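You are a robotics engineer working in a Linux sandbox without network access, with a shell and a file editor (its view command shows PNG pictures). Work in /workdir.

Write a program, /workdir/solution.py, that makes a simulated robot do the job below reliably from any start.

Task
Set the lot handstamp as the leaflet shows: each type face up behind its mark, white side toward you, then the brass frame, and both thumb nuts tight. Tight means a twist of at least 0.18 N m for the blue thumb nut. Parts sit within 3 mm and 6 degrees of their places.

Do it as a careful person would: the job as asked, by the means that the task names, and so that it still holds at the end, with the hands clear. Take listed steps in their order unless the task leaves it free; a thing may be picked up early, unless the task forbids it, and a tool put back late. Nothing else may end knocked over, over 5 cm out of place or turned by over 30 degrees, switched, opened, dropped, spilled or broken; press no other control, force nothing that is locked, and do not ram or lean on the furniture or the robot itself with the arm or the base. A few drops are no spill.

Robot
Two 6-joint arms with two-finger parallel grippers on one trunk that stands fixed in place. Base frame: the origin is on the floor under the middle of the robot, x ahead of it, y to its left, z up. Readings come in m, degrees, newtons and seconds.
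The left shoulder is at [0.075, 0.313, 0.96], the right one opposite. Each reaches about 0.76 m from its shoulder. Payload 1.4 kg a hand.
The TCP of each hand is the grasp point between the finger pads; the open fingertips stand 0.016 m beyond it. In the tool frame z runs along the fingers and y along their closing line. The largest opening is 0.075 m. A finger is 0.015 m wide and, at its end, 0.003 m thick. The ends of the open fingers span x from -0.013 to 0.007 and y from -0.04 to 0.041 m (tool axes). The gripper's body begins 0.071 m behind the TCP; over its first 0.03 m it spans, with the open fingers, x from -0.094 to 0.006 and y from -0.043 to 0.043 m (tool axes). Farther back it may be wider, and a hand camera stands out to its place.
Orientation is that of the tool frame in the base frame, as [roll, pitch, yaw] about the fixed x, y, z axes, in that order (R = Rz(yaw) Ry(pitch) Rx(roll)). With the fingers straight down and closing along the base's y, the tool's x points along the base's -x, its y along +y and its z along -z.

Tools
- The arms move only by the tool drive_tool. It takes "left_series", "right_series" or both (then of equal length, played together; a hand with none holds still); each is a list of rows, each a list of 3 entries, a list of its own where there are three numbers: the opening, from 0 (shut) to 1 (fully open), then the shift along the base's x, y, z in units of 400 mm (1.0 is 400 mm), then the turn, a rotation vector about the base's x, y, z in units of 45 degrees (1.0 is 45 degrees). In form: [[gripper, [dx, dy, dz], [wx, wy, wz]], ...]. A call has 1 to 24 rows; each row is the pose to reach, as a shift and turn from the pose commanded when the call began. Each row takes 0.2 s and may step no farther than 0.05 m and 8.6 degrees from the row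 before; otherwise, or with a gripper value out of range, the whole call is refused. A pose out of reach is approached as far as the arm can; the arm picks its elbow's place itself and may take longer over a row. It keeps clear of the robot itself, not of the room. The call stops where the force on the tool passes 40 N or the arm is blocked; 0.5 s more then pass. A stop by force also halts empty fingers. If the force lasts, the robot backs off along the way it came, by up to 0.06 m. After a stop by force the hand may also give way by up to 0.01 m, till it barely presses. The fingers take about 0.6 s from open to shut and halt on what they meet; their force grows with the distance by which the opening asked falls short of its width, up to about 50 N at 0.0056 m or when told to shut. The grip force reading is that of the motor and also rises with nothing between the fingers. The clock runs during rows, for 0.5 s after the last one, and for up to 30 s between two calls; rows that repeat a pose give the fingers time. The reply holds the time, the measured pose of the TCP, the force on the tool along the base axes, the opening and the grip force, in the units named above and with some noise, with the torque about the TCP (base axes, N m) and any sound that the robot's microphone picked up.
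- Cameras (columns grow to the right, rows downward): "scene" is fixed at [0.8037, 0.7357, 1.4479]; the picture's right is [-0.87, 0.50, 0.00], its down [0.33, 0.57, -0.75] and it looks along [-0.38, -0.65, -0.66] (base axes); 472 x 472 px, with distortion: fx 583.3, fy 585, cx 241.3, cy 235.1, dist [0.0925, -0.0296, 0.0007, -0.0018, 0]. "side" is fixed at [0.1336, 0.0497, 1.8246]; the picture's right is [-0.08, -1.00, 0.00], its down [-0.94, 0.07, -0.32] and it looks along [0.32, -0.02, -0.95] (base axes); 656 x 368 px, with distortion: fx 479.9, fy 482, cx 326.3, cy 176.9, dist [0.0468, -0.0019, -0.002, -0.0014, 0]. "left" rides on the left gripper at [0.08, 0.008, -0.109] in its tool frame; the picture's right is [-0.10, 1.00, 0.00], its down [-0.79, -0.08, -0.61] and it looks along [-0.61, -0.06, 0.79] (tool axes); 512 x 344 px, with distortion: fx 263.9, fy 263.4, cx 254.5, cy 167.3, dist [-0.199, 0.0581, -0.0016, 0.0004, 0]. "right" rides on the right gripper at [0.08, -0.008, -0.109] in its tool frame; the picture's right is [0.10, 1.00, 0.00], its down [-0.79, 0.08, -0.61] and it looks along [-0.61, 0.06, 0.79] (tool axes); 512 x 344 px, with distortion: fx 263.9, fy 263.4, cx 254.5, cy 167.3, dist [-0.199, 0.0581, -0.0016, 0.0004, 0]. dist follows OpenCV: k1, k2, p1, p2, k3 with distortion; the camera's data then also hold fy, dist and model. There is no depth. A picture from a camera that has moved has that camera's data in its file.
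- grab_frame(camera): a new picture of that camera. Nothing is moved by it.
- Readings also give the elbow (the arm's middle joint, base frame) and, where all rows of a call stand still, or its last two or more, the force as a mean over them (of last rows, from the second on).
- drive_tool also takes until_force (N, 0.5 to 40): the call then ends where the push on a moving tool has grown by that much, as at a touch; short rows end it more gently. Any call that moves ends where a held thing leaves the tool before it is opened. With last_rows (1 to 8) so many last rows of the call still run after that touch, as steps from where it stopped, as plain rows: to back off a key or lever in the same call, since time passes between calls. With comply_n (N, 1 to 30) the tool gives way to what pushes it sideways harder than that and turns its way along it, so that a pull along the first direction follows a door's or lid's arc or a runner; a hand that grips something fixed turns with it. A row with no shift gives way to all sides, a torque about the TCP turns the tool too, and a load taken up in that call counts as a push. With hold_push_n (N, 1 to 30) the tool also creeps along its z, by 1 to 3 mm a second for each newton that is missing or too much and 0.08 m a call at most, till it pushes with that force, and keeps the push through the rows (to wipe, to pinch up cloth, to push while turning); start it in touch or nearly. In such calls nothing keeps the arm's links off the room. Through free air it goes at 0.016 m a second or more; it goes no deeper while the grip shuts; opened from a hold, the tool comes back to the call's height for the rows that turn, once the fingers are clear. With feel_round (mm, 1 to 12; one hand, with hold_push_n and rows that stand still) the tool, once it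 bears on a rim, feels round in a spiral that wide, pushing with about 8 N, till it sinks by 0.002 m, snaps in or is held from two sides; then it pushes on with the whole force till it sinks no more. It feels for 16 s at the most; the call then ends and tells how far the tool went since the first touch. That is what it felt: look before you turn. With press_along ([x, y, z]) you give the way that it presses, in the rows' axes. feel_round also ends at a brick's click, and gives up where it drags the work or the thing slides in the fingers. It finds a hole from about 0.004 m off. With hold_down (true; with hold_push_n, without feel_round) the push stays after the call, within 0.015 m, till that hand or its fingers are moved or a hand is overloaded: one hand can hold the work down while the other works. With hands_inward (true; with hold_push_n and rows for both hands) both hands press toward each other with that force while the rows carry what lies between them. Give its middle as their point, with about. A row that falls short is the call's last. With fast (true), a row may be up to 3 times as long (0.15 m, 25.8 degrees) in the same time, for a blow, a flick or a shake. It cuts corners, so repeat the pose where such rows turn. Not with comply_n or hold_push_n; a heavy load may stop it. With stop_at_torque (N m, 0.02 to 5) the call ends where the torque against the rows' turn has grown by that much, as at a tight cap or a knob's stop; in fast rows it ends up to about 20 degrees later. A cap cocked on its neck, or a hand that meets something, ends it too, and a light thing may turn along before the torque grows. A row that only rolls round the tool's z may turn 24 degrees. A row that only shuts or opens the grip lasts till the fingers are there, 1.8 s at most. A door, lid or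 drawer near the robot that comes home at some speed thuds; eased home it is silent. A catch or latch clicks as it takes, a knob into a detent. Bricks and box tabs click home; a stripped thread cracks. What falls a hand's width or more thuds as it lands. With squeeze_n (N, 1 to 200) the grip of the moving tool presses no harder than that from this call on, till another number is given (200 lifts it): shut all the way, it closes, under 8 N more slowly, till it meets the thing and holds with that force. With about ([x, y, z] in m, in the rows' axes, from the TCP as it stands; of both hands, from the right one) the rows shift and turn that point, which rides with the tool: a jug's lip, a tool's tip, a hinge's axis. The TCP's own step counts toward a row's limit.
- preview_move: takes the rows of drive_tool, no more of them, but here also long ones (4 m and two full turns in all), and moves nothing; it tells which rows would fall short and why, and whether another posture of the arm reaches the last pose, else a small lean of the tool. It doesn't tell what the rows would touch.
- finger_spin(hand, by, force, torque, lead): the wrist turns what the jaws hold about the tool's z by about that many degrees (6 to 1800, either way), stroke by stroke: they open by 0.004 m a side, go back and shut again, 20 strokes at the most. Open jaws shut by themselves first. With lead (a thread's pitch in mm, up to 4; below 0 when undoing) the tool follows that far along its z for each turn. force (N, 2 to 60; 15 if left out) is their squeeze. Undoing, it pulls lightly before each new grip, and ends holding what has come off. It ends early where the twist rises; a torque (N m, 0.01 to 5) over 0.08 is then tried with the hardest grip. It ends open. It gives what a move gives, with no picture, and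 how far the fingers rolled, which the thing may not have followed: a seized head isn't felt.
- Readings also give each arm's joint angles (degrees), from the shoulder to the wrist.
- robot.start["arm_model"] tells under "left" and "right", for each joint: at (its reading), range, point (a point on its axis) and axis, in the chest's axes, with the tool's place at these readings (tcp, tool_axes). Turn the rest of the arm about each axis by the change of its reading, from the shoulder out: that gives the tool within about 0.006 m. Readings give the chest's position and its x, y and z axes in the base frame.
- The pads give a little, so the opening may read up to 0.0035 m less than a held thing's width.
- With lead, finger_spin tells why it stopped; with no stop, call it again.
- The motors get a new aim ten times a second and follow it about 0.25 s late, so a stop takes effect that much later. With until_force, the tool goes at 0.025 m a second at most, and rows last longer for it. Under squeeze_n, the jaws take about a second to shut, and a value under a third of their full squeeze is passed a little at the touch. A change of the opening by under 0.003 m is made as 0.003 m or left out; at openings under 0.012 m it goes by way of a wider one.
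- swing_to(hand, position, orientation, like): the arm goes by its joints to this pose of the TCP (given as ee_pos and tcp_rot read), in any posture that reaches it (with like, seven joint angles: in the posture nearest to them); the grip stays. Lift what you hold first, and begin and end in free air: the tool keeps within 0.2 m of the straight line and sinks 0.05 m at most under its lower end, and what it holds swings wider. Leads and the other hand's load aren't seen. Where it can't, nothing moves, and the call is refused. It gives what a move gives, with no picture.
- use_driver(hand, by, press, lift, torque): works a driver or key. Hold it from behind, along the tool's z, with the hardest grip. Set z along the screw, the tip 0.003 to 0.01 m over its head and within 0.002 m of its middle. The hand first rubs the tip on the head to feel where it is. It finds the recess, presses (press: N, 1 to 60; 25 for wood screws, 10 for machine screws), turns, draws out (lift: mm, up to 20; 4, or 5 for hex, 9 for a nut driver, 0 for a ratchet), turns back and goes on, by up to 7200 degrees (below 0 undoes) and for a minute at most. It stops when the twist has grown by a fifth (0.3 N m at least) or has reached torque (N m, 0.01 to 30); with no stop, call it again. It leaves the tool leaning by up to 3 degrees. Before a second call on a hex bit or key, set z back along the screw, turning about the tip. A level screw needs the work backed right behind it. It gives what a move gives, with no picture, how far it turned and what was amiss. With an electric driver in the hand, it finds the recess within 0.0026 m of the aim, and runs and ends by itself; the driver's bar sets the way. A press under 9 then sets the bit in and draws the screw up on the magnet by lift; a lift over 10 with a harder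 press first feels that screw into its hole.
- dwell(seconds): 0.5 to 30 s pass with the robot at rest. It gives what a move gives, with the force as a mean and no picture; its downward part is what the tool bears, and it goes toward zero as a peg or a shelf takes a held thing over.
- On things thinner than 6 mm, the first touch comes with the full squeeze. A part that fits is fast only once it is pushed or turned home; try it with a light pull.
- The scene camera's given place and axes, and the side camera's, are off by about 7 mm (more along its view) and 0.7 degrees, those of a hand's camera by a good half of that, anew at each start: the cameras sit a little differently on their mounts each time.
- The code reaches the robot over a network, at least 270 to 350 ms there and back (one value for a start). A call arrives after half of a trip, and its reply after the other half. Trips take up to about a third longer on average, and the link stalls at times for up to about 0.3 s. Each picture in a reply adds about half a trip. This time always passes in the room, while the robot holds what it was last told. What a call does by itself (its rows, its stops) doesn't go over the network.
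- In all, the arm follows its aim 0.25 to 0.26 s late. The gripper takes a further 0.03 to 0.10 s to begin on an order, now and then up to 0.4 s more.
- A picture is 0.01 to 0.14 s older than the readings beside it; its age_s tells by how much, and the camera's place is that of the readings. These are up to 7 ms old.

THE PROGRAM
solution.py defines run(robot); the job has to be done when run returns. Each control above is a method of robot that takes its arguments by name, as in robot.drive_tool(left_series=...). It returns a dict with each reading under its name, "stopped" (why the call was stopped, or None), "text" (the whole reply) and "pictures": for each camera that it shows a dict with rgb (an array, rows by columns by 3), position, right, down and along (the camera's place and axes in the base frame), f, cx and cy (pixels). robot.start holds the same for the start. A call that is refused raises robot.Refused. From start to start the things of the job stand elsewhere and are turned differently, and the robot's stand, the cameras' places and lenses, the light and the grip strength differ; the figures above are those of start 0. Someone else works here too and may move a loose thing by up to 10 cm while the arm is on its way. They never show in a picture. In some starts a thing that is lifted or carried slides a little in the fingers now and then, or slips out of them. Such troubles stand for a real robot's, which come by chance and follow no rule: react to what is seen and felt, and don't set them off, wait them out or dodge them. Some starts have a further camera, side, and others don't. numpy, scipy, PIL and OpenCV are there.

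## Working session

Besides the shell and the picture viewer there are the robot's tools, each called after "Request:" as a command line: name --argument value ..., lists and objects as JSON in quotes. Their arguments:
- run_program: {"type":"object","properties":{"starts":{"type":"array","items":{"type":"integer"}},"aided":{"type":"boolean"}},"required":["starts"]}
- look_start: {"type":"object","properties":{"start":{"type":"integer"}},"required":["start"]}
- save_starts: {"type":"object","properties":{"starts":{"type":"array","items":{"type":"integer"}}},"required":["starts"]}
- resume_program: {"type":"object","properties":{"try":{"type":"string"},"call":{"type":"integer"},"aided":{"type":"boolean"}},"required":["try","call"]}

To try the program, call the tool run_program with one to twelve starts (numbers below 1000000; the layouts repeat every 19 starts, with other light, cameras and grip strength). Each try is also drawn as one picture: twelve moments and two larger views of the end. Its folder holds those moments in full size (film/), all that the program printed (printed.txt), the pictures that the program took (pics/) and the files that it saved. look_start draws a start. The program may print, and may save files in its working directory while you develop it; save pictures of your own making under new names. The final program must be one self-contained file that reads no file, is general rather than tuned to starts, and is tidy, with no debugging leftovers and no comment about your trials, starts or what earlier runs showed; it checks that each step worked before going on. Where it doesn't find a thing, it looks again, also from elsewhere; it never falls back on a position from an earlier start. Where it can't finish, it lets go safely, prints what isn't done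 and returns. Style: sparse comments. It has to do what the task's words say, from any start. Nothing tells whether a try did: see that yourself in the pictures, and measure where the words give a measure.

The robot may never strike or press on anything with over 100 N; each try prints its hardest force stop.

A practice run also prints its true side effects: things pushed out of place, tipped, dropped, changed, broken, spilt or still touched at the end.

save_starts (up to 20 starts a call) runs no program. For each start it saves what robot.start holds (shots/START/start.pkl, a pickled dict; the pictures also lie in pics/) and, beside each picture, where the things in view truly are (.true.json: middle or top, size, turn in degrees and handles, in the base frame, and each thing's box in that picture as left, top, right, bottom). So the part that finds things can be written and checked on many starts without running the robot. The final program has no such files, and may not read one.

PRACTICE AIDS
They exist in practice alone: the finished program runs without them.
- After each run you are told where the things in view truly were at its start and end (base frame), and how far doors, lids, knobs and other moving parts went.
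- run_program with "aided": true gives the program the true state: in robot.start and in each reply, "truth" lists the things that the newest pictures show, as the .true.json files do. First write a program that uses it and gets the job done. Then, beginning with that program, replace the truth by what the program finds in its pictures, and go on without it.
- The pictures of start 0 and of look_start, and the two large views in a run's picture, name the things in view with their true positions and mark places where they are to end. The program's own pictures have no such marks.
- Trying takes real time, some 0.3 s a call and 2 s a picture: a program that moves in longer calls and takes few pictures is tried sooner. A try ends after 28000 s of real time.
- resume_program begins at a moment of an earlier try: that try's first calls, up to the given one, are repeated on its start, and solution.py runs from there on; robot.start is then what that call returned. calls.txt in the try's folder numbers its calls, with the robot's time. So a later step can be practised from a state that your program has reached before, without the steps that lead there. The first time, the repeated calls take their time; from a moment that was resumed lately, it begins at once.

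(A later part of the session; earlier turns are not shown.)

```bash
cd /workdir; cat src/f_bench.py
```

```text
# ------------------------------------------------------------------- bench

class Bench:
    """The arms and all that is known of the things before them."""

    def __init__(self, robot):
        self.robot = robot
        self.rng = np.random.default_rng(0)
        self.arms = [Arm(robot, side) for side in ('left', 'right')]
        self.board, self.block, self.leaflet = self.bodies = [make_board(), make_block(), make_leaflet()]
        self.active = self.view = None
        self.found, self.last_seen, self.sights = {}, {}, []
        self.whim, self.grudges = 0, collections.Counter()

    def loose(self):
        return [b for b in self.bodies if b.kind != 'fixed' and b.holder is None and not b.seated]

    def place_of(self, body):
        return body.T

    def obstacles(self, *without):
        return Boxes([b for body in self.bodies if body.holder is None and body not in without
                      for b in body.solid.placed(self.place_of(body))])

    def whims(self, count, size=0):
        """Random costs, so that what has failed is next tried in another way."""
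        return (size + self.whim) * self.rng.random(count)

    def forget(self, body):
        self.bodies.remove(body)
        self.last_seen[body.name] = body.middle

    # Moving

    def travel(self, arm, goal, opening=None):
        """Goes to a tool pose by a low and short way that keeps clear of everything."""
        obstacles, ends = self.obstacles(), np.array([arm.tool, goal])
        load = carried(arm.grip, arm.held.outline) if arm.held else None
        at_ends = clearance(arm, obstacles, ends, opening or arm.opening, load)
        if arm.joints_for(goal)[1] < 2 or at_ends[1] < 0:
            raise Trouble('a pose is out of the %s hand\'s reach' % arm.side)

        def tried(vias):
            q, room = arm.joints_for(np.array([*vias, goal]))
            path = arm.paced(np.vstack([arm.joints, q[:-1][room[:-1] > 3], q[-1]]))
            tools = arm.tools_at(path)
            needed = (at_ends - 1.5 + 0.2 * norm(tools[:, None, :3, 3] - ends[:, :3, 3], axis=-1)).min(1).clip(max=14)
            return (clearance(arm, obstacles, tools, opening or arm.opening, load) - needed).min(), path, vias

        def ways():
            for level, front in itertools.product((0, 92, 120, 150), (np.inf, 5, -35, -80, -130)):
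                rises = np.maximum(level - ends[:, 2, 3], 0)
                # Beside the leaflet the way bends outward.
                outer = [shifted(T, (-0.25 * rise, -15 * (T[0, 3] > 60 > front), rise)) for T, rise in zip(ends, rises)]
                inner = [shifted(T, X * min(front - T[0, 3], 0)) for T in outer]
                yield outer[0], *inner, outer[1]
            for _ in range(80):
                yield [shifted(T, self.rng.normal(0, 18, 3)) for T in best[2]]

        best = -np.inf,
        for vias in ways():
            best = max(best, tried(vias), key=by_first)
            if best[0] >= 0:
                break
        if best[0] < -6:
            raise Trouble('no free way for the %s hand' % arm.side)
        arm.follow(best[1], opening)

    def park(self, arm):
        goal = arm.base @ pose((230, 480 * arm.mirror, 950), DOWN)
        if norm(gap(goal, arm.tool)[:3]) > 40:
            self.travel(arm, goal)

    def use(self, arm):
        if self.active is not arm:
            self.park(self.arms[1 - self.arms.index(arm)])
            self.active = arm

    def view_from(self, target, distance, arms=None, facing=None, whim=0, spare=15, opening=FULL_OPENING):
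        """Brings a hand to where a point lies some way beyond its fingertips, in its camera's sight."""
        ways = np.array(list(itertools.product(range(-120, 121, 20), range(-20, 41 if facing is None else 26, 15), (1, 1.35))))
        tools = np.array([grip_pose(target, yaw, tilt) @ pose(-Z * distance * far) for yaw, tilt, far in ways])
        yaws, tilts, fars = ways.T
        taste = (yaws / 60) ** 2 if facing is None else 12 * np.sin((yaws - facing) * DEG) ** 2
        taste = taste + ((tilts - 12) / 20) ** 2 + 6 * (fars - 1) + self.whims(len(ways), whim)
        arms, obstacles = arms or self.arms, self.obstacles()
        costs = np.array([reach_costs(arm, tools) + taste + 1.5 * (arm is not self.active) for arm in arms])
        for k, i in zip(*np.unravel_index(np.argsort(costs, None)[:np.isfinite(costs).sum()], costs.shape)):
            eye = (tools[i] @ arms[k].mount)[:3, 3]
            if (clearance(arms[k], obstacles, tools[i:i + 1], opening)[0] > spare
                    and obstacles.cast(eye, unit(target - eye)[None])[0][0] > norm(target - eye) - 45):
                self.use(arms[k])
                self.travel(arms[k], tools[i], opening)
                return arms[k]
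        raise Trouble('no place to look from')

    # Seeing

    def place_camera(self, view, doubt):
        """Moves a view's camera to where the things at rest fit best; gives the share of edges that do."""
        expected = view.T
        edges = Edges(view, self.bodies, 5, [body for body in self.bodies if body.holder is None])
        if len(edges) < 30:
            return 0

        def tried(start, reaches=(8, 5, 3, 2)):
            view.T = start
            return align(view, edges, expected, doubt, reaches), view.T

        best = tried(expected)
        if best[0] < 0.7 or np.trace(doubt[:3, :3]) > 200:
            faces = np.array([carried(b.T, FACE * Z[None])[0] for b in self.bodies if b.kind == 'type'])
            view.T = expected
            best = max([best] + [tried(T) for T in camera_guesses(view, 2 * doubt, faces.reshape(-1, 3))], key=by_first)
        for k in range(60):
            if best[0] > 0.7 - 0.004 * k:
                break
            centre, size = (best[1], 0.1) if k % 2 else (expected, 1 + k / 10)
            start = nudged(centre, self.rng.multivariate_normal(np.zeros(6), size * doubt))
            best = max(best, tried(start, (12, 8, 5, 3, 2)), key=by_first)
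        view.T = best[1]
        return best[0]

    def look(self, arm):
        """Takes a picture and updates the arm's calibration and the things in view."""
        view = self.view = arm.picture()
        expected, self.found = view.T, {}
        for _ in range(2):
            view.T, doubt = expected, arm.camera_doubt()
            self.share = self.place_camera(view, doubt)
            if self.share > 0.4:
                break
            arm.distrust()
        else:
            raise Unseen('the %s camera does not make out the board' % arm.side)
        if arm.held:
            self.follow_held(arm)
        self.edges = Edges(view, self.bodies)
        camera_doubt, found = adjust(view, self.edges, expected, doubt, (5, 4, 3, 3, 2, 2))
        arm.learn(view.T, camera_doubt)
        for body, (T, body_doubt, count, share) in found.items():
            self.found[body] = count, share
            if count < 12 or share < 0.45 or body is self.board:
                continue
            if body.holder:
                arm.grip = arm.mount @ inv(view.T) @ T
            else:
                body.T, body.doubt = T, (body_doubt + body.doubt) / 2
                body.sure |= not body.standing_type and count > 25 and share > 0.6
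        arm.carry()

    def fit_alone(self, body):
        return fit_body([self.view], self.bodies, body)

    def follow_held(self, arm):
        """Expects the held thing where it was, unless the last picture shows that it has slid or swung."""
        body, tool = arm.held, self.view.T @ inv(arm.mount)
        pads, before, down = tool @ pose(10 * Z), tool @ arm.anchor, tool[:3, 1] * tool[2, 1] - Z
        across = unit(np.cross(tool[:3, 1], pads[:3, 3] - self.view.place))
        A = lever(before[:3, 3] - pads[:3, 3]) @ np.kron(np.eye(2), pads[:3, :3])
        body.doubt = A @ spread((1.2, 0.3, 0.6), (0.5, 1.5, 0.5)) @ A.T

        def moved(T, since):
            shift, swing = np.split(gap(T @ inv(since) @ pads, pads), 2)
            return shift @ across, norm(swing) / DEG

        def fitted(start):
            body.T = start
            share, T = self.fit_alone(body)
            mm, degrees = np.abs(moved(T, before))
            slide = down * moved(T, start)[0] * (down @ across) / max((down @ across) ** 2, 0.1)
            return (share - 0.03 * min(mm, 3) - 0.012 * mm - 0.015 * degrees,
                    shifted(start, slide) if mm > 1.5 or degrees > 5 else before)

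        merit, T = 0, before
        if Boxes(self.board.solid.placed(pose()) + self.block.solid.placed(self.block.T)).distance(
                carried(before, body.outline)).min() > 4:
            slides = (0, 2.5) if body.kind == 'frame' else (0, 2.5, 5, 7.5, 10, -3)
            merit, T = max(map(fitted, [before] + [shifted(tool @ arm.taken, down * mm) for mm in slides]), key=by_first)
            if merit < 0.4:
                swung = [pads @ pose(axes=turn(Y * a * DEG)) @ inv(pads) @ before for a in (-16, -8, 8, 16)]
                merit, T = max(map(fitted, swung + [shifted(T, 3 * down) for T in swung]), key=by_first)
                merit -= 0.1
        body.T = T if merit > 0.45 else before
        arm.anchor = arm.grip = inv(tool) @ body.T

    def in_sight(self, points, body=None, farthest=330):
        """The share of some points that the last picture shows."""
        sight = points - self.view.place
        reach = self.obstacles(body).cast(self.view.place, unit(sight))[0]
        return np.mean(self.view.shows(points) & (norm(sight, axis=1) < np.minimum(reach + 4, farthest)))

    def is_borne(self, points):
        """Whether a thing with this outline would rest on the board or beside it, and not behind the leaflet."""
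        frames = [b for b in self.bodies if b.seated and b.kind == 'frame']
        ground = Boxes([b for body in [self.board, self.block] + frames for b in body.solid.placed(body.T)])
        middle = points.mean(0)
        tops = ground.tops(points - 5 * unit((points - middle) * (1, 1, 0)))
        if abs(tops.max() - points[:, 2].min()) > 3 or middle[0] > 250 or middle[0] > 66 and middle[1] > -80:
            return False
        borne = points[tops > tops.max() - 1, :2] - middle[:2]
        return borne.min(0).max() < 3 and borne.max(0).min() > -3

    def covered_by(self, bodies):
        """The pixels of the last picture that some bodies or the hand cover."""
        mask = self.view.hidden.copy()
        for body in bodies:
            points = carried(body.T, body.outline)
            if self.view.shows(points, 0).any():
                cv2.fillConvexPoly(mask, cv2.convexHull(np.round(self.view.project(points)).astype(np.int32)), 1)
        return cv2.dilate(mask, np.ones((7, 7), np.uint8)) > 0

    def take_stock(self, arm, fallen=None):
        """Looks, forgets the parts that have left their places and adds those that are new."""
        self.look(arm)
        paint, before = paints(self.view, arm.tint), list(self.bodies)
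        for body in self.loose():
            if body.standing_type:
                continue
            support, covered = likeness(self.view, paint, body, body.T[None])
            count, share = self.found.get(body, (0, 1))
            discoloured = support[0] < 0.1 * covered[0] and (count < 40 or share < 0.55)
            misfit = count > 25 and share < 0.2 or count > 20 and share < 0.4 and not body.sure
            if (discoloured or misfit) and self.in_sight(carried(body.T, body.outline), body) > 0.3:
                self.forget(body)
        self.read_types(paint)
        self.spot_parts(paint, 'nut', make_nut)
        self.spot_parts(paint, 'brass', make_frame)
        if fallen == 'type':
            self.spot_parts(paint, 'type', functools.partial(make_type, '?'))
        if any(body not in before for body in self.bodies):
            self.look(arm)
        if fallen == 'brass' and not any(body.sure for body in self.bodies if body.kind == 'frame'):
            self.spot_askew_frame(paint)

    def read_types(self, paint):
        view, red, top = self.view, paint[RED] > 0.7, CORNERS * (7, 6, 0)

        def legible(place, farthest=320, flattest=0.55):
            sight = view.place - place
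            return norm(sight) < farthest and unit(sight)[2] > flattest and view.shows(place + top).all()

        standing = [b for b in self.loose() if b.standing_type]
        missing = [b for b in standing if legible(b.T[:3, 3] + FACE * Z, 300)
                   and self.in_sight(b.T[:3, 3] + FACE * Z + top, b) == 1 and self.found.get(b, (0, 0))[1] < 0.6]
        for pixel in patches(red & ~self.covered_by(b for b in self.bodies if b.seated or b.holder), 10):
            places = [view.on_level([pixel], level + FACE)[0] for level in LEVELS]
            faces = [Face(view, p) for p in places if legible(p) and self.is_borne(p + top - FACE * Z)]
            face = max(faces, key=lambda f: f.fit - abs(f.T[2, 3]) / 1000, default=None)
            if face is None or face.fit < 0.7:
                continue
            new, close = make_type(face.name[-1], face.T), legible(face.T[:3, 3] + FACE * Z, 260, 0.65)
            body = min(standing, key=lambda b: norm((b.T - face.T)[:2, 3]), default=None)
            if body and norm((body.T - face.T)[:2, 3]) < 11:
                missing = [b for b in missing if b is not body]
                lead = face.lead(body.name, body.T)
                away = (face.best(face.like(body.name, body.T, 9))[2] - body.T)[:3, 3] * (1, 1, 0)
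                if norm(away) < 3 and lead > -0.04 * body.sure:
                    body.sure |= close and lead > 0.04
                    if close and self.found.get(body, (0, 0))[1] < 0.45:
                        body.T, self.found[body] = shifted(body.T, away), (0, 0.5)
                    continue
                if body.sure and not close:
                    continue
                standing.remove(body)
                self.forget(body)
            elif likeness(view, paint, new, new.T[None])[0][0] < 0 and self.fit_alone(new)[0] < 0.6:
                continue
            new.sure = close and face.lead(face.name, face.T) > 0.04
            for twin in self.loose():
                twin.sure &= twin.name != new.name
            self.bodies.append(new)
        for body in missing:
            self.forget(body)

    def spot_parts(self, paint, material, make):
        """Adds parts that lie flat, from patches of their colour that nothing known accounts for."""
        view, sample = self.view, make(pose())
        known = [b for b in self.bodies if b.kind == sample.kind or b.kind != 'fixed' and material == 'type']
        mask = (paint[MATERIALS.index(material)] > 0.3) & ~self.covered_by(known)
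        size = np.ptp(sample.outline, axis=0).max()
        for pixel in patches(cv2.erode(mask.astype(np.uint8), np.ones((3, 3))), 60)[:5]:
            fits = []
            for level, attitude in itertools.product(LEVELS, sample.attitudes()):
                place = view.on_level([pixel], level + 7)[0] - 7 * Z
                seeds = [yawed(place, yaw) for yaw in range(0, 360, 15)]
                seeds = [T for T in seeds if self.is_borne(carried(T @ attitude, sample.outline))]
                if seeds and norm(place - view.place) < 380:
                    sizes = np.array([3, size / 12, 0, 0, 0, 8 * DEG])
                    fits.append(fit_shape([(view, paint)], sample, seeds, attitude, sizes, self.rng))
            best = 0.5, None
            for _, purity, T in sorted(fits, key=by_first, reverse=True)[:4]:
                points = carried(T, sample.outline)
                if (purity > 0.4 and self.is_borne(points) and self.in_sight(points, farthest=400) > 0.5
                        and self.obstacles(self.board, self.block).distance(points).min() > -3):
                    best = max(best, self.fit_alone(make(T)), key=by_first)
            if best[1] is not None:
                self.bodies.append(make(best[1]))

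    def spot_askew_frame(self, paint):
        """Seeks the frame in any attitude that it can rest in; it is sure once two pictures agree."""
        view, sample, sizes = self.view, make_frame(pose()), np.r_[4, 16, 4, 4 * DEG, 10 * DEG, 4 * DEG]
        formers = [body for body in self.loose() if body.kind == 'frame']
        mask = (paint[BRASS] > 0.2) & ~self.covered_by([self.leaflet])
        paint = np.where(self.covered_by(b for b in self.bodies if b.seated), paint.clip(0), paint)
        sights = self.sights[-2:] + [(view, paint)]
        obstacles, others, best = self.obstacles(*formers), [b for b in self.bodies if b not in formers], (0.8, None)
        fits = [fit_shape(sights, sample, [former.T], pose(), sizes, self.rng) for former in formers]
        for pixel in patches(cv2.erode(mask.astype(np.uint8), np.ones((3, 3))), 400)[:2]:
            for level, roll in itertools.product((0, 25, 50), range(-60, 91, 30)):
                place = view.on_level([pixel], level)[0]
                seeds = [yawed(place, yaw) @ pose(y * Y, turn(Y * roll * DEG))
                         for yaw in range(-90, 90, 12) for y in (-40, 0, 40)]
                if norm(place - view.place) < 400 and place[0] < 220:
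                    fits.append(fit_shape(sights, sample, seeds, pose(), sizes, self.rng))

        def starts():
            for _, _, T in sorted(fits, key=by_first, reverse=True)[:6]:
                yield fit_shape(sights, sample, [T], pose(), sizes / 2, self.rng)[2]
            for roll in (-20, -10, 10, 20, -6, 6) if best[1] else ():
                yield best[1].T @ pose(FRAME_THICK * Z, turn(Y * roll * DEG)) @ pose(-FRAME_THICK * Z)

        for frame in map(make_frame, starts()):
            frame.doubt = spread(4, 8)
            for reaches in ((8, 6, 5, 4), (5, 4, 3), (3, 2, 2)):
                share, frame.T = fit_body([v for v, _ in sights], others, frame, reaches)
            (support,), (covered,) = np.sum([likeness(*sight, frame, frame.T[None]) for sight in sights], 0)
            free = obstacles.distance(carried(frame.T, frame.outline)).min()
            if support > 0.5 * covered and -9 < free < 16:
                merit = share + 0.6 * support / max(fits, key=by_first)[0] - min(abs(free), 5) / 40
                best = max(best, (merit, frame, free), key=by_first)
        if best[1]:
            _, frame, free = best
            frame.T, frame.doubt = shifted(frame.T, -free * (free < 3) * Z), spread((2, 2, 0.1), (0.3, 2.5, 1.5))
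            for former in formers:
                apart = norm(carried(frame.T, frame.outline)[:, None] - carried(former.T, frame.outline), axis=-1)
                frame.sure |= apart.min(1).max() < 6
                self.forget(former)
            self.bodies.append(frame)
            self.sights = sights

    def find(self, name, near=np.zeros(3)):
        """The loose part of a name, or else a fallen type that may be it; looks for it as far as needed."""
        grid = [*itertools.product((-120, -10), range(-290, 291, 145)), (45, 60), (45, -60), (120, -160), (120, -290)]
        last = self.last_seen.get(name)
        places = sorted(grid, key=lambda p: norm(p - (near if last is None else last)[:2]))
        places = ([] if last is None else [last[:2]]) + places + places
        kin, visited, self.sights = name.split()[0], [], []

        def visits(body):
            return sum(norm(body.middle - place) < 15 for place in visited)

        for _ in range(70):
            parts = [b for b in self.loose() if b.name.startswith(kin)]
            parts.sort(key=lambda b: (b.name != name, norm(b.middle - near)))
            for body in parts:
                body.sure |= body.standing_type and body.name != UNREAD and visits(body) > 1
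                if body.sure and body.name in (name, UNREAD):
                    return body
            body = next((b for b in parts if not b.sure and visits(b) < 3), None)
            if not body and not places:
                break
            with contextlib.suppress(Trouble):
                if body:
                    visited.append(body.middle)
                    facing = yaw_of(body.T) if body.standing_type else None
                    if body.kind == 'frame':
                        facing = yaw_of(body.T) + 90 * len(visited)
                    arm = self.view_from(body.middle, 110 if body.kind == 'frame' else 55, None, facing,
                                         4 * (visits(body) - 1))
                else:
                    arm = self.view_from(np.r_[places.pop(0), 15], 90, whim=4 * (len(places) < len(grid)))
                self.take_stock(arm, None if body and body.standing_type else kin)
        raise Trouble('the %s was not found' % name)

    # Getting to know the place

    def find_work(self):
        """Places the work frame roughly, from the red type faces in their racks."""
        pictures = self.robot.start['pictures']
        for attempt in range(4):
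            finds = {name: find_board(View(p, camera_pose(p))) for name, p in pictures.items()}
            good = [T for name, (filled, T) in finds.items()
                    if filled >= 7 and (attempt or name not in ('left', 'right'))]
            if good:
                origin = nudged(good[0], np.mean([gap(T, good[0]) for T in good], 0))
                for arm in self.arms:
                    arm.base = inv(origin)
                return
            for arm in self.arms[:attempt]:
                arm.slide(grip_pose((300, (300 - 40 * attempt) * arm.mirror, 1020), -20 * arm.mirror, 0))
            pictures = {name: self.robot.grab_frame(camera=name)['pictures'][name] for name in pictures}
        raise Trouble('the stamp board was not found')

    def calibrate(self, arm, target):
        """Fits a hand's camera to its fingers, and the arm to the board."""
        mount = arm.mount
        for whim in (0, 3, 6, 9):
            self.view_from(target, 150, [arm], whim=whim, spare=40, opening=30)
            shots = [(arm.picture(), arm.opening)]
            arm.set_opening(FULL_OPENING)
            score, arm.mount = fit_mount(shots + [(arm.picture(), arm.opening)], mount, arm.mirror, self.rng)
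            if score > 0.45 - 0.04 * whim:
                with contextlib.suppress(Unseen):
                    self.look(arm)
                    arm.tint = board_tint(self.view, self.bodies)
                    return
        raise Trouble('the %s camera does not make out the board' % arm.side)

    def survey(self):
        self.find_work()
        self.bodies += [make_type('?', pose((*place, 0))) for place in RACK_PLACES]
        for arm in self.arms:
            rack = np.r_[RACK_PLACES[RACK_PLACES[:, 1] * arm.mirror > 0].mean(0), FACE]
            self.calibrate(arm, rack - 30 * arm.mirror * Y)
            self.take_stock(self.view_from(rack, 70, [arm]))
        self.find(FRAME, np.array([120, -200, 15]))
        for whim in (0, 3, 6):
            arm = self.view_from(BLOCK_TOP * Z, 60, whim=whim)
            self.look(arm)
            self.look(arm)
            if self.found.get(self.block, (0, 0))[1] > 0.7:
                self.block.print_edges = learn_marks(self.view, self.block)
                return
        raise Trouble('the block was not made out')
```

```bash
cd /workdir; cat src/c_vision2.py; cat src/e_plan.py
```

```text
# ----------------------------------------------------------------- finding

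def camera_pose(picture):
    axes = np.transpose([picture[k] for k in ('right', 'down', 'along')])
    return pose(np.array(picture['position']) * 1000, Rotation.from_matrix(axes).as_matrix())


def red_spots(view, distance, most):
    """Pixels of the small red patches that may be type faces about that far away."""
    r, g, b = np.moveaxis(np.log(view.smooth + 10), -1, 0)
    scale = view.focal[0] / distance
    red = cv2.GaussianBlur(r - g - 0.35 * np.maximum(g - b, 0), (0, 0), max(3 * scale, 1))
    size = int(12 * scale) * 2 + 1
    rise = cv2.morphologyEx(red, cv2.MORPH_TOPHAT, np.ones((2 * size + 1,) * 2))
    peak = (rise >= cv2.dilate(rise, np.ones((size, size)))) & (rise > 0.1) & (view.hidden == 0)
    rows, columns = np.nonzero(peak & (red > np.median(red) + 0.08))
    return np.c_[columns, rows][np.argsort(-rise[rows, columns])[:most]].astype(float)


def find_board(view, level=750):
    """How many rack places a picture shows filled, and the work frame that this gives."""
    pixels = red_spots(view, (view.place[2] - level) / max(-view.T[2, 2], 0.4), 50)
    if len(pixels) < 4:
        return 0, None
    spots = (view.on_level(pixels, level) - view.place)[:, :2] @ (1, 1j)
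    places = RACK_PLACES @ (1, 1j)
    a, b = np.nonzero(np.triu(np.abs(places - places[:, None]) > 80))
    scale = (spots - spots[:, None])[..., None] / (places[b] - places[a])
    i, k, pair = np.nonzero((np.abs(np.abs(scale) - 1) < 0.15) & (np.abs(np.angle(scale)) < 30 * DEG))
    if not len(i):
        return 0, None
    guesses = spots[i, None] + scale[i, k, pair][:, None] * (places - places[a[pair], None])
    misses = np.abs(guesses[..., None] - spots)
    best = np.maximum(1 - (misses.min(2) / 14) ** 2, 0).sum(1).argmax()
    filled = misses[best].min(1) < 10
    scale, middle = np.polyfit(places[filled], spots[misses[best].argmin(1)[filled]], 1)
    origin = view.place + np.array([middle.real, middle.imag, level - view.place[2]]) / abs(scale) - FACE * Z
    both_sides = np.ptp(RACK_PLACES[filled, 1]) > 300
    return filled.sum() * (1 if both_sides else 0.6), yawed(origin, np.angle(scale) / DEG)


def camera_guesses(view, doubt, marks, most=8):
    """Camera poses that put some expected type faces onto red patches."""
    expected, spots, guesses = view.T, red_spots(view, 250, 20), []
    marks = marks[view.shows(marks, -60)]
    if not len(spots) or not len(marks):
        return []
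    uv = view.project(marks)
    rates = []
    for step in np.diag([0.1] * 3 + [1e-3] * 3):
        view.T = nudged(expected, step)
        rates.append((view.project(marks) - uv) / step.sum())
    view.T, J = expected, np.stack(rates, -1)
    for first in itertools.product(range(len(marks)), range(len(spots))):
        step, C, merit, pair, free = np.zeros(6), doubt, 0, first, np.ones((len(marks), len(spots)), bool)
        while True:
            miss = spots - (uv + J @ step)[:, None]
            S = inv(J @ C @ np.swapaxes(J, 1, 2) + 9 * np.eye(2))
            surprise = np.where(free, np.einsum('mni,mij,mnj->mn', miss, S, miss), np.inf)
            m, n = pair or np.unravel_index(surprise.argmin(), surprise.shape)
            if surprise[m, n] > 14:
                break
            gain = C @ J[m].T @ S[m]
            step, C, merit = step + gain @ miss[m, n], C - gain @ J[m] @ C, merit + 14 - surprise[m, n]
            pair, free[m], free[:, n] = None, False, False
        if merit:
            guesses.append((-round(merit, 1), len(guesses), nudged(expected, step)))
    return [T for _, _, T in sorted({g[0]: g for g in guesses}.values())[:most]]


def board_tint(view, bodies):
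    """The logarithms of the lit board's colour in a camera."""
    scene = Boxes([b for body in bodies for b in body.looks.placed(body.T)])
    rows, columns = (8 * index for index in np.nonzero(view.hidden[::8, ::8] == 0))
    reach, first, normal = scene.cast(view.place, view.rays(np.c_[columns, rows]))
    on_board = np.isfinite(reach) & (scene.material[first] == MATERIALS.index('board')) & (normal[:, 2] > 0.7)
    logs = np.log(view.smooth[rows[on_board], columns[on_board]] + 10)
    return np.median(logs[logs.mean(1) >= np.median(logs.mean(1))], 0)


def paints(view, tint):
    """How much each pixel looks like each material of the parts, from -1 to 1."""
    r, g, b = np.moveaxis(np.log(view.smooth + 10) - tint, -1, 0)
    level = (r + g + b) / 3
    around = cv2.morphologyEx(level, cv2.MORPH_CLOSE, np.ones((61, 61)))
    red = (r - g - 0.35 * np.maximum(g - b, 0) - 0.25) / 0.15
    glare = np.minimum((view.smooth[..., :2].min(-1) - 235) / 15, 0.25)
    blue, brass = (b - g - 0.42) / 0.15, np.maximum((g - b - 0.5) / 0.1, glare)
    no_shadow = (cv2.GaussianBlur(b - r, (0, 0), 1.5) + 0.03) / 0.12
    black = np.minimum.reduce([(-0.9 - level) / 0.3, (around - level - 0.5) / 0.2, -blue, no_shadow, np.ones_like(r)])
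    white = np.minimum((level + 1.1) / 0.3, (b - g - 0.03) / 0.06)
    maps = {'type': black, 'label': white, 'red': red, 'unsure': np.maximum(red, black / 2), 'nut': blue,
            'hole': blue, 'brass': brass}
    return np.clip([maps.get(material, 0 * r) for material in MATERIALS], -1, 1)


def likeness(view, paint, body, poses):
    """For each pose, the pixels that speak for a body there less those against, and all that it covers."""
    points, normals, materials = body.skin
    placed = carried(poses, points)
    sight = view.place - placed
    facing = (normals @ np.swapaxes(poses[:, :3, :3], 1, 2) * sight).sum(-1)
    pixels = np.maximum(facing, 0) / norm(sight, axis=-1) ** 3 * view.focal[0] ** 2 * view.shows(placed, 1)
    uv = np.clip(np.round(view.project(placed)).astype(int), 0, np.array(paint.shape[:0:-1]) - 1)
    return (pixels * paint[materials, uv[..., 1], uv[..., 0]]).sum(1), pixels.sum(1)


def fit_shape(sights, body, seeds, attitude, sizes, rng):
    """Seeks the pose `seed @ attitude` that is most like some painted views, by steps in the seed's own axes."""
    poses = np.array(seeds)
    for shrink in (1, 1, 0.6, 0.35, 0.2, 0.1, 0):
        support, covered = np.sum([likeness(*sight, body, poses @ attitude) for sight in sights], 0)
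        k = support.argmax()
        steps = np.vstack([np.zeros(6), rng.normal(0, shrink, (60, 6)) * sizes])
        poses = poses[k] @ np.array([nudged(np.eye(4), step) for step in steps])
    return support[k], support[k] / (covered[k] + 1), poses[0] @ attitude


def patches(mask, least):
    """The middle pixels of a mask's patches, the largest first."""
    joined = cv2.morphologyEx(mask.astype(np.uint8), cv2.MORPH_CLOSE, np.ones((3, 3)))
    stats = cv2.connectedComponentsWithStats(joined)[2][1:]
    return [s[:2] + (s[2:4] - 1) / 2 for s in sorted(stats, key=lambda s: -s[4]) if s[4] >= least]


def face_grid(half):
    return 0.4 * np.moveaxis(np.mgrid[-half:half + 1, -half:half + 1, :1][..., 0], 0, -1)


@functools.cache
def face_patterns():
    """Pictures of all faces at all yaws, and for each yaw the window that the type's top fills."""
    faces = np.zeros((len(Face.YAWS), len(GLYPHS), 45, 45), np.float32)
    for (k, yaw), (g, strokes) in itertools.product(enumerate(Face.YAWS), enumerate(GLYPHS.values())):
        canvas = np.zeros((225, 225), np.uint8)
        lines = [np.round(s @ turn(Z * yaw * DEG)[:2, :2] * 200 + 1792).astype(np.int32) for s in strokes]
        cv2.polylines(canvas, lines, False, 255, 25, shift=4)
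        faces[k, g] = cv2.resize(canvas, (45, 45), interpolation=cv2.INTER_AREA)
    windows = [(np.abs(face_grid(22) @ turn(Z * yaw * DEG)) < (7.7, 6.5, 1)).all(-1).ravel() for yaw in Face.YAWS]
    return faces, np.float32(windows)


class Face:
    """What the top of an upright type near a place reads as, its white side included."""

    YAWS = np.arange(0, 360, 4)
    NAMES = np.array(['type ' + glyph for glyph in GLYPHS])

    def __init__(self, view, place):
        self.place = place
        red = view.sample(view.project(place + face_grid(32)), view.smooth[..., 0] - view.smooth[..., 1])
        light = cv2.GaussianBlur(cv2.dilate(red, cv2.getStructuringElement(cv2.MORPH_ELLIPSE, (13, 13))), (0, 0), 3)
        red = 100 * red / np.maximum(light, 0.4 * max(light[20:-20, 20:-20].max(), 5))
        shifts = np.lib.stride_tricks.sliding_window_view(red, (45, 45)).reshape(-1, 45 * 45).T
        blur = sum(np.exp(-0.5 * norm(view.project(place + face_grid(7) + z * Z) - view.project(place), axis=-1) ** 2)
                   for z in (-0.6, 0, 0.6))
        faces, windows = face_patterns()
        counts = windows.sum(1, keepdims=True)
        faces = cv2.filter2D(faces.reshape(-1, 45), -1, blur).reshape(len(faces), len(GLYPHS), -1)
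        faces = unit(windows[:, None] * (faces - faces @ (windows / counts)[..., None]))
        sizes = np.sqrt(np.maximum(windows @ shifts ** 2 - (windows @ shifts) ** 2 / counts, 1))
        self.maps = np.tensordot(faces, shifts, 1) / sizes[:, None]
        self.fits = self.maps.max(2)
        self.fits += 0.05 * self.white_sides(view, self.best()[2][:3, 3])[:, None]
        self.name, self.fit, self.T = self.best()

    def best(self, allowed=True):
        """The name, fit and pose of the type that fits best."""
        k, g = np.unravel_index(np.where(allowed, self.fits, -1).argmax(), self.fits.shape)
        foot = self.place + face_grid(10).reshape(-1, 3)[self.maps[k, g].argmax()] - FACE * Z
        return str(self.NAMES[g]), self.maps[k, g].max(), yawed(foot, self.YAWS[k])

    def like(self, name, T, degrees):
        return (self.NAMES == name) & (np.abs((self.YAWS - yaw_of(T) + 180) % 360 - 180) < degrees)[:, None]

    def lead(self, name, T):
        """By how much a type of a name, turned as in a pose, fits better than any other."""
        return self.fits[self.like(name, T, 9)].max(initial=0) - self.fits[~self.like(name, T, 40)].max()

    def white_sides(self, view, foot):
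        """For each yaw, from -1 to 1, how well the flank toward the camera agrees with it."""
        turns = np.array([yawed(foot, yaw) for yaw in self.YAWS])
        flank = carried(turns, np.array(list(itertools.product([-8], range(-4, 5, 2), range(10, 31, 2))), float))
        shade = np.log(view.sample(view.project(flank)).mean(-1).clip(0) + 10).reshape(len(turns), 5, -1)
        contrast = np.percentile(shade[..., 5:], 70, (1, 2)) - np.percentile(shade[..., :3], 30, (1, 2))
        facing = -turns[:, :3, 0] @ unit(view.place - foot - 25 * Z)
        white = np.clip((contrast - 0.6) / 0.3, -1, 1) * np.clip(5 * facing - 1, 0, 1) * view.shows(flank).all(1)
        return white - np.roll(white, len(white) // 2)
# ---------------------------------------------------------------- planning

def grip_pose(tip, yaw, tilt, lean=0):
    """The tool with the middle of its fingertips at `tip`, tilted about its closing line."""
    R = turn(Y * -lean * DEG) @ turn(Z * yaw * DEG) @ turn(Y * -tilt * DEG) @ DOWN
    return pose(np.asarray(tip, float) - 16 * R[:, 2], R)


def nut_grip(yaw, tilt):
    return grip_pose(turn(Z * yaw * DEG) @ (4 * np.tan(tilt * DEG) - 3, 0, 3 + 0.06 * abs(tilt)), yaw, tilt)


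class Grip:
    """A way to hold a thing: the tool in its frame, also as it is set down, its width and a cost."""

    def __init__(self, tool, width, cost, seats=True, down=None):
        self.tool, self.width, self.cost, self.seats = tool, width, cost, seats
        self.down = tool if down is None else down
        self.opening = width + (10 if width > 30 else 14)


@functools.cache
def grips_for(kind):
    grips = []
    if kind == 'type':
        for yaw in (0, 90, 180, -90):
            along, width = turn(Z * yaw * DEG) @ X, 16 if yaw % 180 else TYPE_WIDTH
            for tilt, off in itertools.product((0, *range(-50, -19, 5), -10, 10, *range(20, 51, 5)), (-5.5, -4, -2, 0, 2, 4, 5.5)):
                tip = along * (off + 6 * np.tan(tilt * DEG)) + Z * (20.5 + 0.04 * abs(tilt))
                grips.append(Grip(grip_pose(tip, yaw, tilt), width, (tilt / 22) ** 2 + (off / 4) ** 2, width == 16))
            # A type that lies is held askew and rights itself the last bit as it is set down.
            for tilt, side in itertools.product(range(45, 136, 5), (-1, 1)):
                tool = grip_pose(side * 0.5 * along + 21 * Z, yaw, side * tilt)
                tipped = pose(2.2 * Z, turn(np.cross(Z, along) * side * 13 * DEG))
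                grips.append(Grip(tool, width, 9, False, tipped @ tool))
    elif kind == 'nut':
        for yaw, tilt in itertools.product(range(0, 360, 30), range(-40, 41, 10)):
            grips.append(Grip(nut_grip(yaw, tilt), 26, (tilt / 22) ** 2))
    else:
        # Far away the frame is only reached with the hand leaning across it.
        for yaw, tilt, lean in itertools.product((90, -90), range(-30, 31, 10), (-20, -10, 0, 7, 10, 13, 16, 18, 20)):
            low = 2.5 + 0.05 * abs(tilt)
            tool = grip_pose(Z * (low - 0.22 * abs(lean)), yaw, tilt, lean)
            tool = shifted(tool, Z * max(-11.2 - carried(tool, finger_points(50, [16], 20))[:, 2].min(), 0))
            grips.append(Grip(tool, 40, (tilt / 22) ** 2 + abs(lean) / 3, lean == 0, grip_pose(Z * low, yaw, tilt)))
        # Where it has fallen it may have to be taken by one of its long bars, or by an end.
        for yaw, tilt, lean, side, along, depth in itertools.product((90, -90), (-20, 0, 20), range(-15, 91, 15),
                                                                     (-1, 1), (0, -30, 30), (1.5, 3.5)):
            tool = grip_pose((14.5 * side, along, 4), yaw, tilt, -side * lean) @ pose(depth * Z)
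            rolled = pose(Z * (2 + abs(lean) / 3), turn(Y * -side * min(lean, 60) * DEG))
            grips.append(Grip(tool, 12, 15 - depth + (abs(tilt) + abs(along) + abs(lean)) / 15, False, rolled @ tool))
        for yaw, tilt, end in itertools.product((0, 180), range(10, 51, 10), (-83.9, 83.9)):
            tool = grip_pose((0, end, 1.5 + 0.09 * abs(tilt)), yaw, tilt)
            dipped = carried(tool, finger_points(0, range(17), 2))
            dipped = dipped[dipped[:, 2] < FRAME_THICK, 0]
            grips.append(Grip(shifted(tool, -X * (dipped.min() + dipped.max()) / 2), 53.1, 18 + abs(tilt) / 15, False))
    return grips


def clearance(arm, obstacles, tools, opening, load=None):
    """Least distance between the obstacles and the hand, with what it carries, at each tool pose."""
    centres, radii = hand_balls(round(opening))
    if load is not None:
        centres, radii = np.vstack([centres, load]), np.r_[radii, np.zeros(len(load))]
    least = []
    for T in tools:
        near = obstacles.around(T[:3, 3] - 30 * T[:3, 2], 140)
        least.append(min((near.distance(carried(T, centres)) - radii).min(), near.distance(arm.motor_rims(T)).min() - 4))
    return np.array(least)


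def reach_costs(arm, tools):
    """How near the arm's limits each tool pose lies; infinite where it can't be come down to."""
    cost = np.full(tools.shape[:-2], np.inf)
    downward = tools[..., 2, 2] < -0.6
    if downward.any():
        room = arm.joints_for(np.array([tools[downward], shifted(tools[downward], Z * 45)]))[1].min(0)
        cost[downward] = np.interp(room, (8, 18, 25, 32, 40), (12, 4.5, 2, 0.7, 0), left=np.inf)
    return cost


def room_cost(arm, obstacles, tool, grip, seating=False):
    """How tightly the hand fits at a tool pose; infinite where it doesn't."""
    openings = [grip.width - 1] if seating else [grip.width, grip.opening]
    free = np.array([clearance(arm, obstacles, [tool], opening)[0] for opening in openings])
    least = 1.5 if seating and grip.width < 20 else 0.4
    return np.inf if free.min() < least else 4 * np.mean(np.maximum(1 - free / 3.75, 0) ** 2)
```

```bash
cd /workdir; sed -n 1,330p src/g_job.py
```

```text
# ---------------------------------------------------------------- handling

RELAY_COST, DETOUR_COST = 6, 40
NO_WAY = np.inf, None, None, None
SQUEEZES = {'type': 20, 'nut': 25, 'frame': 200}
WEIGHTS = {'type': 0, 'nut': 0, 'frame': 4.4}
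# A type enters the slot tipped forward by this many degrees.
TIP = 4


class Handler(Bench):
    """Takes parts, passes them on and sets them down."""

    def options(self, body, T, seating, most=10):
        """The cheapest ways to take a thing from a pose or to seat it there: (cost, arm, grip)."""
        grips = [g for g in grips_for(body.kind) if g.seats or not seating]
        obstacles, options = self.obstacles(body), []
        tools = T @ np.array([g.tool for g in grips])
        for arm in self.arms:
            costs = reach_costs(arm, tools)
            if seating and body.kind == 'type':
                costs = np.maximum(costs, reach_costs(arm, nudged(T, np.r_[0, 0, 0, Y * TIP * DEG]) @ inv(T) @ tools))
            costs, ways = costs + [g.cost + self.grudges[arm, g] for g in grips] + self.whims(len(grips)), []
            for k in np.argsort(costs):
                if np.isinf(costs[k]) or len(ways) >= most and costs[k] > sorted(w[0] for w in ways)[most - 1]:
                    break
                ways.append((costs[k] + room_cost(arm, obstacles, tools[k], grips[k], seating), arm, grips[k]))
            options += sorted((w for w in ways if np.isfinite(w[0])), key=by_first)[:most]
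        return sorted(options, key=by_first)

    def spots(self, body):
        """Free places where a thing can be set down, to be taken anew."""
        if body.kind == 'frame':
            spots = [yawed((x, y, TABLE), a) for x in (-125, -110) for y in range(-200, 201, 40) for a in (-10, 0, 10)]
        else:
            spots = [yawed((x, y, z), a) for x, z in ((-112, TABLE), (-56, 0)) for y in range(-120, 121, 40)
                     for a in range(0, 360 if body.kind == 'type' else 30, 30)]
        obstacles, outline = self.obstacles(body), body.outline[body.outline[:, 2] < 2] + 12 * Z
        return np.array([T for T in spots if obstacles.distance(carried(T, outline)).min() > 9])

    def relay(self, body, takes, seats, spots, best=NO_WAY):
        """The best way by a spot, if it beats `best`. Where one spot won't do, it leads toward the middle."""
        obstacles = self.obstacles(body)
        if not takes or not len(spots):
            return best
        there = np.array([cost + reach_costs(arm, spots @ grip.down) for cost, arm, grip in takes])
        back = np.array([cost + reach_costs(arm, spots @ grip.tool) for cost, arm, grip in seats]
                        + [DETOUR_COST + np.abs(yaw_of(spots)) / 15 + np.abs(spots[:, 1, 3]) / 20])
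        totals = RELAY_COST + there[:, None] + back + np.abs(spots[:, 1, 3]) / 200 + (spots[:, 2, 3] < 0) / 2
        totals += self.whims(len(spots))

        @functools.cache
        def room(arm, grip, spot, down):
            return room_cost(arm, obstacles, spots[spot] @ (grip.down if down else grip.tool), grip)

        for i, k, spot in zip(*np.unravel_index(np.argsort(totals, None), totals.shape)):
            if not totals[i, k, spot] < best[0] - 1:
                break
            cost = totals[i, k, spot] + room(*takes[i][1:], spot, True)
            if cost < best[0] and k < len(seats):
                cost += room(*seats[k][1:], spot, False)
            best = min(best, (cost, *takes[i][1:], spots[spot]), key=by_first)
        return best

    def by_spot(self, body, takes, seats=(), best=NO_WAY):
        """Like `relay`; a fallen type that can't be stood up at once is laid down where it can."""
        spots = self.spots(body)
        best = self.relay(body, takes, seats, spots, best)
        if best is not NO_WAY or body.kind != 'type' or body.standing_type or not len(spots):
            return best
        attitude = max(body.attitudes(), key=lambda T: T[2, :3] @ body.T[2, :3])
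        rightings = [(reach_costs(arm, spots @ grip.down).min(), arm, grip) for arm in self.arms
                     for grip in grips_for('type') if not grip.seats and (attitude @ grip.tool)[2, 2] < -0.6]
        takes = [(cost, arm, Grip(grip.tool, grip.width, 0)) for cost, arm, grip in takes]
        return self.relay(body, takes, rightings, spots @ attitude)

    def plan(self, body, goal):
        """The cost and the first move of the best way to a goal: arm, grip, and a spot if it goes by one."""
        obstacles, poses = self.obstacles(body), body.poses_alike()
        seats, best, chosen = self.options(body, goal, True, 40), NO_WAY, body.T
        for seat_cost, arm, grip in seats:
            if seat_cost > min(best[0], seats[0][0] + 10):
                break
            for cost, T in zip(seat_cost + reach_costs(arm, poses @ grip.tool), poses):
                if cost < best[0] and (cost := cost + room_cost(arm, obstacles, T @ grip.tool, grip)) < best[0]:
                    best, chosen = (cost, arm, grip, None), T
        if seats and best[0] > RELAY_COST + seats[0][0]:
            takes = self.options(body, body.T, False, 10 if body.T[2, 2] > 0.9 else 40)
            best = self.by_spot(body, takes, seats[:10], best)
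        if best[3] is None:
            body.T = chosen
        return best

    def pick(self, arm, body, grip):
        self.grudges[arm, grip] += 3
        self.use(arm)
        self.travel(arm, shifted(body.T @ grip.tool, Z * 45), grip.opening)
        share = 0
        for height, within in ((21, 2), (0, 1.2)):
            self.take_stock(arm)
            share = max(share - 0.1, self.found.get(body, (0, 0))[1])
            if body not in self.bodies or height == 0 and share < 0.4:
                body.sure = False
                raise Trouble('the %s is not where it was' % body.name)
            if np.isinf(room_cost(arm, self.obstacles(body), body.T @ grip.tool, grip)):
                raise Trouble('no room for the fingers at the ' + body.name)
            arm.settle(shifted(body.T @ grip.tool, Z * height), within)
        arm.set_opening(0, may_stop=True, squeeze_n=SQUEEZES[body.kind])
        if not -4.5 < arm.opening - grip.width < 2.5:
            arm.set_opening(grip.opening)
            self.forget(body)
            raise Trouble('missed the ' + body.name)

        def between_pads(tool):
            return nudged(inv(grip.tool), gap(inv(tool) @ body.T, inv(grip.tool)) * (1, 0, 1, 0, 1, 0))

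        body.T = nudged(body.T, gap(arm.tool @ between_pads(arm.tool), body.T) * (1, 1, 0, 0, 0, 1))
        body.doubt = spread((1, 1, 0.2), (0.7, 0.7, 1.5))
        with contextlib.suppress(Unseen):
            self.look(arm)
        arm.taken = arm.anchor = arm.grip = between_pads(arm.tool)
        arm.held, body.holder, arm.way, arm.burden = body, arm, grip, WEIGHTS[body.kind]
        arm.slide(shifted(arm.tool, Z * 45))
        self.look(arm)

    def put(self, arm, spot):
        body = arm.held

        def resting():
            tool = spot @ arm.way.down @ inv(arm.grip @ arm.way.tool)
            lowest = np.vstack([carried(arm.grip, body.outline), finger_points(arm.opening, [17], 5)])
            return shifted(tool, Z * (carried(spot, body.outline)[:, 2].min() - carried(tool, lowest)[:, 2].min()))

        self.travel(arm, shifted(resting(), Z * 35))
        self.take_stock(arm)
        arm.slide(shifted(resting(), Z * 5))
        arm.slide(shifted(resting(), -Z), 3)
        self.release(arm, 14)
        body.sure = body.name != UNREAD and body.T[:3, 2] @ spot[:3, 2] > 0.9
        body.T = nudged(spot, gap(body.T, spot) * (1, 1, 0, 0, 0, 1))
        body.doubt = spread((2, 2, 0.05), (0.1, 0.1, 3) if body.T[2, 2] > 0.9 else 3)
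        arm.slide(shifted(arm.tool, Z * 45))
        self.take_stock(arm)

    @staticmethod
    def release(arm, extra):
        if arm.burden:
            arm.unload()
        arm.held.holder = None
        arm.held = None
        arm.set_opening(arm.opening + extra)

    def fetch(self, name, goal):
        """Gets a part into a hand that can seat it at its goal."""
        for _ in range(5):
            body = self.find(name, goal[:3, 3])
            _, arm, grip, spot = self.plan(body, goal)
            if arm is None:
                body.sure = False
                break
            self.pick(arm, body, grip)
            if spot is None:
                return arm
            self.put(arm, spot)
        raise Trouble('no way to take the ' + name)

    def set_aside(self, arm):
        _, _, grip, spot = self.by_spot(arm.held, [(0, arm, arm.way)])
        if spot is None:
            raise Trouble('nowhere to put the ' + arm.held.name)
        arm.way = grip
        self.put(arm, spot)

    def move_aside(self, body):
        _, arm, grip, spot = self.by_spot(body, self.options(body, body.T, False, 40))
        if arm is None:
            raise Trouble('no way to take the ' + body.name)
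        self.pick(arm, body, grip)
        self.put(arm, spot)

    def clear_hand(self):
        """Brings the working hand up and empty."""
        arm = self.active or self.arms[0]
        arm.aim_anew()
        if arm.held:
            arm.set_opening(0, 3, may_stop=True)
            if arm.opening < arm.way.width - 6:
                self.forget(arm.held)
                arm.held, arm.burden = None, 0
        if not arm.held and arm.asked == 0:
            arm.set_opening(arm.opening + 12)
        if arm.tool[2, 3] < 90 and not arm.slide(shifted(arm.tool, Z * 40), may_stop=True):
            arm.slide(shifted(arm.tool, (-25, 0, 25)), may_stop=True)
        if arm.held:
            with contextlib.suppress(Unseen):
                self.look(arm)
            self.set_aside(arm)

    def persist(self, step, *arguments, tries=8):
        """Repeats a step till it works."""
        self.grudges.clear()
        for attempt in range(tries):
            self.whim = attempt
            try:
                if attempt:
                    self.clear_hand()
                return step(*arguments)
            except Exception as trouble:
                print('Trouble:', trouble)
                if attempt == tries - 1:
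                    raise

    def doubt_line(self):
        """Allows for the seated types being pushed along their slot."""
        for body in self.bodies:
            if body.seated and body.kind == 'type':
                body.doubt = spread((0.2, 1.5, 0.1), 0.4)

    def work(self, arm, poses, pace):
        """Takes the held thing through some poses that may lie beyond what it touches."""
        tools = [arm.tool] + [T @ inv(arm.grip) for T in poses]
        paces = np.broadcast_to(pace, len(poses))
        arm.follow(np.vstack([arm.line(a, b, p, False) for a, b, p in zip(tools, tools[1:], paces)]))

    def ease_down(self, arm, goal, ledges):
        """Works the held thing down to its goal on the block, past the ledges that it may land on.

        Each ledge is given by its height, the height at which it is passed, and where along the block its gap lies.
        """
        def at(x, y, z):
            return self.block.T @ goal @ pose((x, y, z)) @ inv(arm.grip)

        def off():
            return (inv(self.block.T @ goal) @ arm.held.T)[:3, 3]

        def passes(top, below, along):
            arm.tremble([at(0, along, z) for z in np.linspace(off()[2], top - 2, int(abs(off()[2] - top)) + 2)],
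                        strength=0.8, fade=4)
            centre, rows = np.array([0, along]), np.arange(18)
            for radius in (0, 1.3, 2.2, 3, 1.7):
                if off()[2] < below:
                    break
                angles = rows * 0.5 + self.rng.uniform(0, 2 * np.pi)
                ring = radius * np.interp(rows, (0, 3, 15, 17), (0, 1, 1, 0)) * [np.cos(angles), np.sin(angles)]
                push = np.minimum(rows / 3, 1) * (2 + 0.3 * arm.burden)
                arm.tremble([at(*xy, top - 2) for xy in centre + ring.T], -push[:, None] * Z, 0.8, 5)
                centre = np.clip(centre - 0.6 * (off()[:2] - (0, along)), -3, 3)
            return off()[2] < below

        hover, along = ledges[0][0] + 7, ledges[0][2]
        self.travel(arm, at(0, along, hover + 16))
        self.look(arm)
        for _ in range(6):
            for _ in range(2):
                arm.poise(at(0, along, hover), tries=2)
                self.look(arm)
            self.doubt_line()
            if all(passes(*ledge) for ledge in ledges):
                self.look(arm)
                if off()[2] < ledges[-1][1] + 1:
                    return
            arm.tremble([at(0, 0, z) for z in np.linspace(off()[2], hover + 2, 12)], strength=0.7, fade=4)
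        raise Trouble('the %s would not go on' % arm.held.name)


# --------------------------------------------------------------------- job

NUT_OPENING, THREAD = 42, 1.0
# Twists in N m that count as tight, stroke by stroke; they allow for the friction in the readings.
TWISTS = 0.45, 0.45, 0.4, 0.36, 0.33
NUT_SEAT = BLOCK_TOP + FRAME_THICK


class Job(Handler):
    def __init__(self, robot):
        super().__init__(robot)
        self.side, self.line, self.frame, self.nuts, self.tight = 1, [], None, {}, set()
        self.inspected = False

    def slot_place(self, count, side):
        """The pose of a type in a row that is packed from the slot's end toward -side."""
        return self.block.T @ pose((0, side * ((count + 0.5) * TYPE_WIDTH - SLOT_END), SLOT_FLOOR))

    def place_of(self, body):
        """For planning the line counts as packed, since each new type pushes it together."""
        return self.slot_place(self.line.index(body), self.side) if body in self.line else body.T

    def choose_side(self):
        """Chooses the end of the slot to begin at."""
        types, costs = {glyph: self.find('type ' + glyph) for glyph in LINE}, {}
        for side in (1, -1):
            poses, costs[side] = {body: body.T for body in types.values()}, 0
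            for count, glyph in enumerate(LINE[::side]):
                costs[side] += min(self.plan(types[glyph], self.slot_place(count, side))[0], 100)
                types[glyph].T = self.slot_place(count, side)
            for body, T in poses.items():
                body.T = T
        self.side = min(costs, key=costs.get)

    def seat_type(self):
        """Sets the next type down along its neighbour."""
        count, side = len(self.line), self.side

        def at(x, y, z, tip=TIP):
            return self.slot_place(count, side) @ pose((x, side * y, z), turn(Y * tip * DEG))

        def off():
            return (inv(at(0, 0, 0, 0)) @ body.T)[:3, 3] * (1, side, 1)

        arm = self.fetch('type ' + LINE[::side][count], at(0, 0, 0, 0))
        body = arm.held
        self.travel(arm, at(-2, 5, 44) @ inv(arm.grip))
        self.look(arm)
        for more in range(5):
            arm.settle(at(-2, 4, 17) @ inv(arm.grip), 1.5, 2)
            self.look(arm)
            along, press = (-0.5 - more if count else 5), -2 - more
            self.work(arm, [at(-2.5, along, 14), at(-2.5, along, 6), at(6 + more, along, 5), at(2, -1, press)], (3, 3, 2, 3))
            if off()[2] < 6.5 + 0.4 * more:
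                self.work(arm, [at(1, -1, press, 0), at(0, -5, press - 1, 0)], (4, 2))
                self.look(arm)
                # A type that has slid in the fingers seems too high or too far along.
                if off()[2] < min(2.5 + 1.5 * more, 6.5) and -6 < off()[1] < 2.5:
                    break
        else:
            raise Trouble('the %s would not go into the slot' % body.name)
        self.release(arm, 9)
        body.T = at(0, np.clip(off()[1], 0, 1), 0, 0)
```

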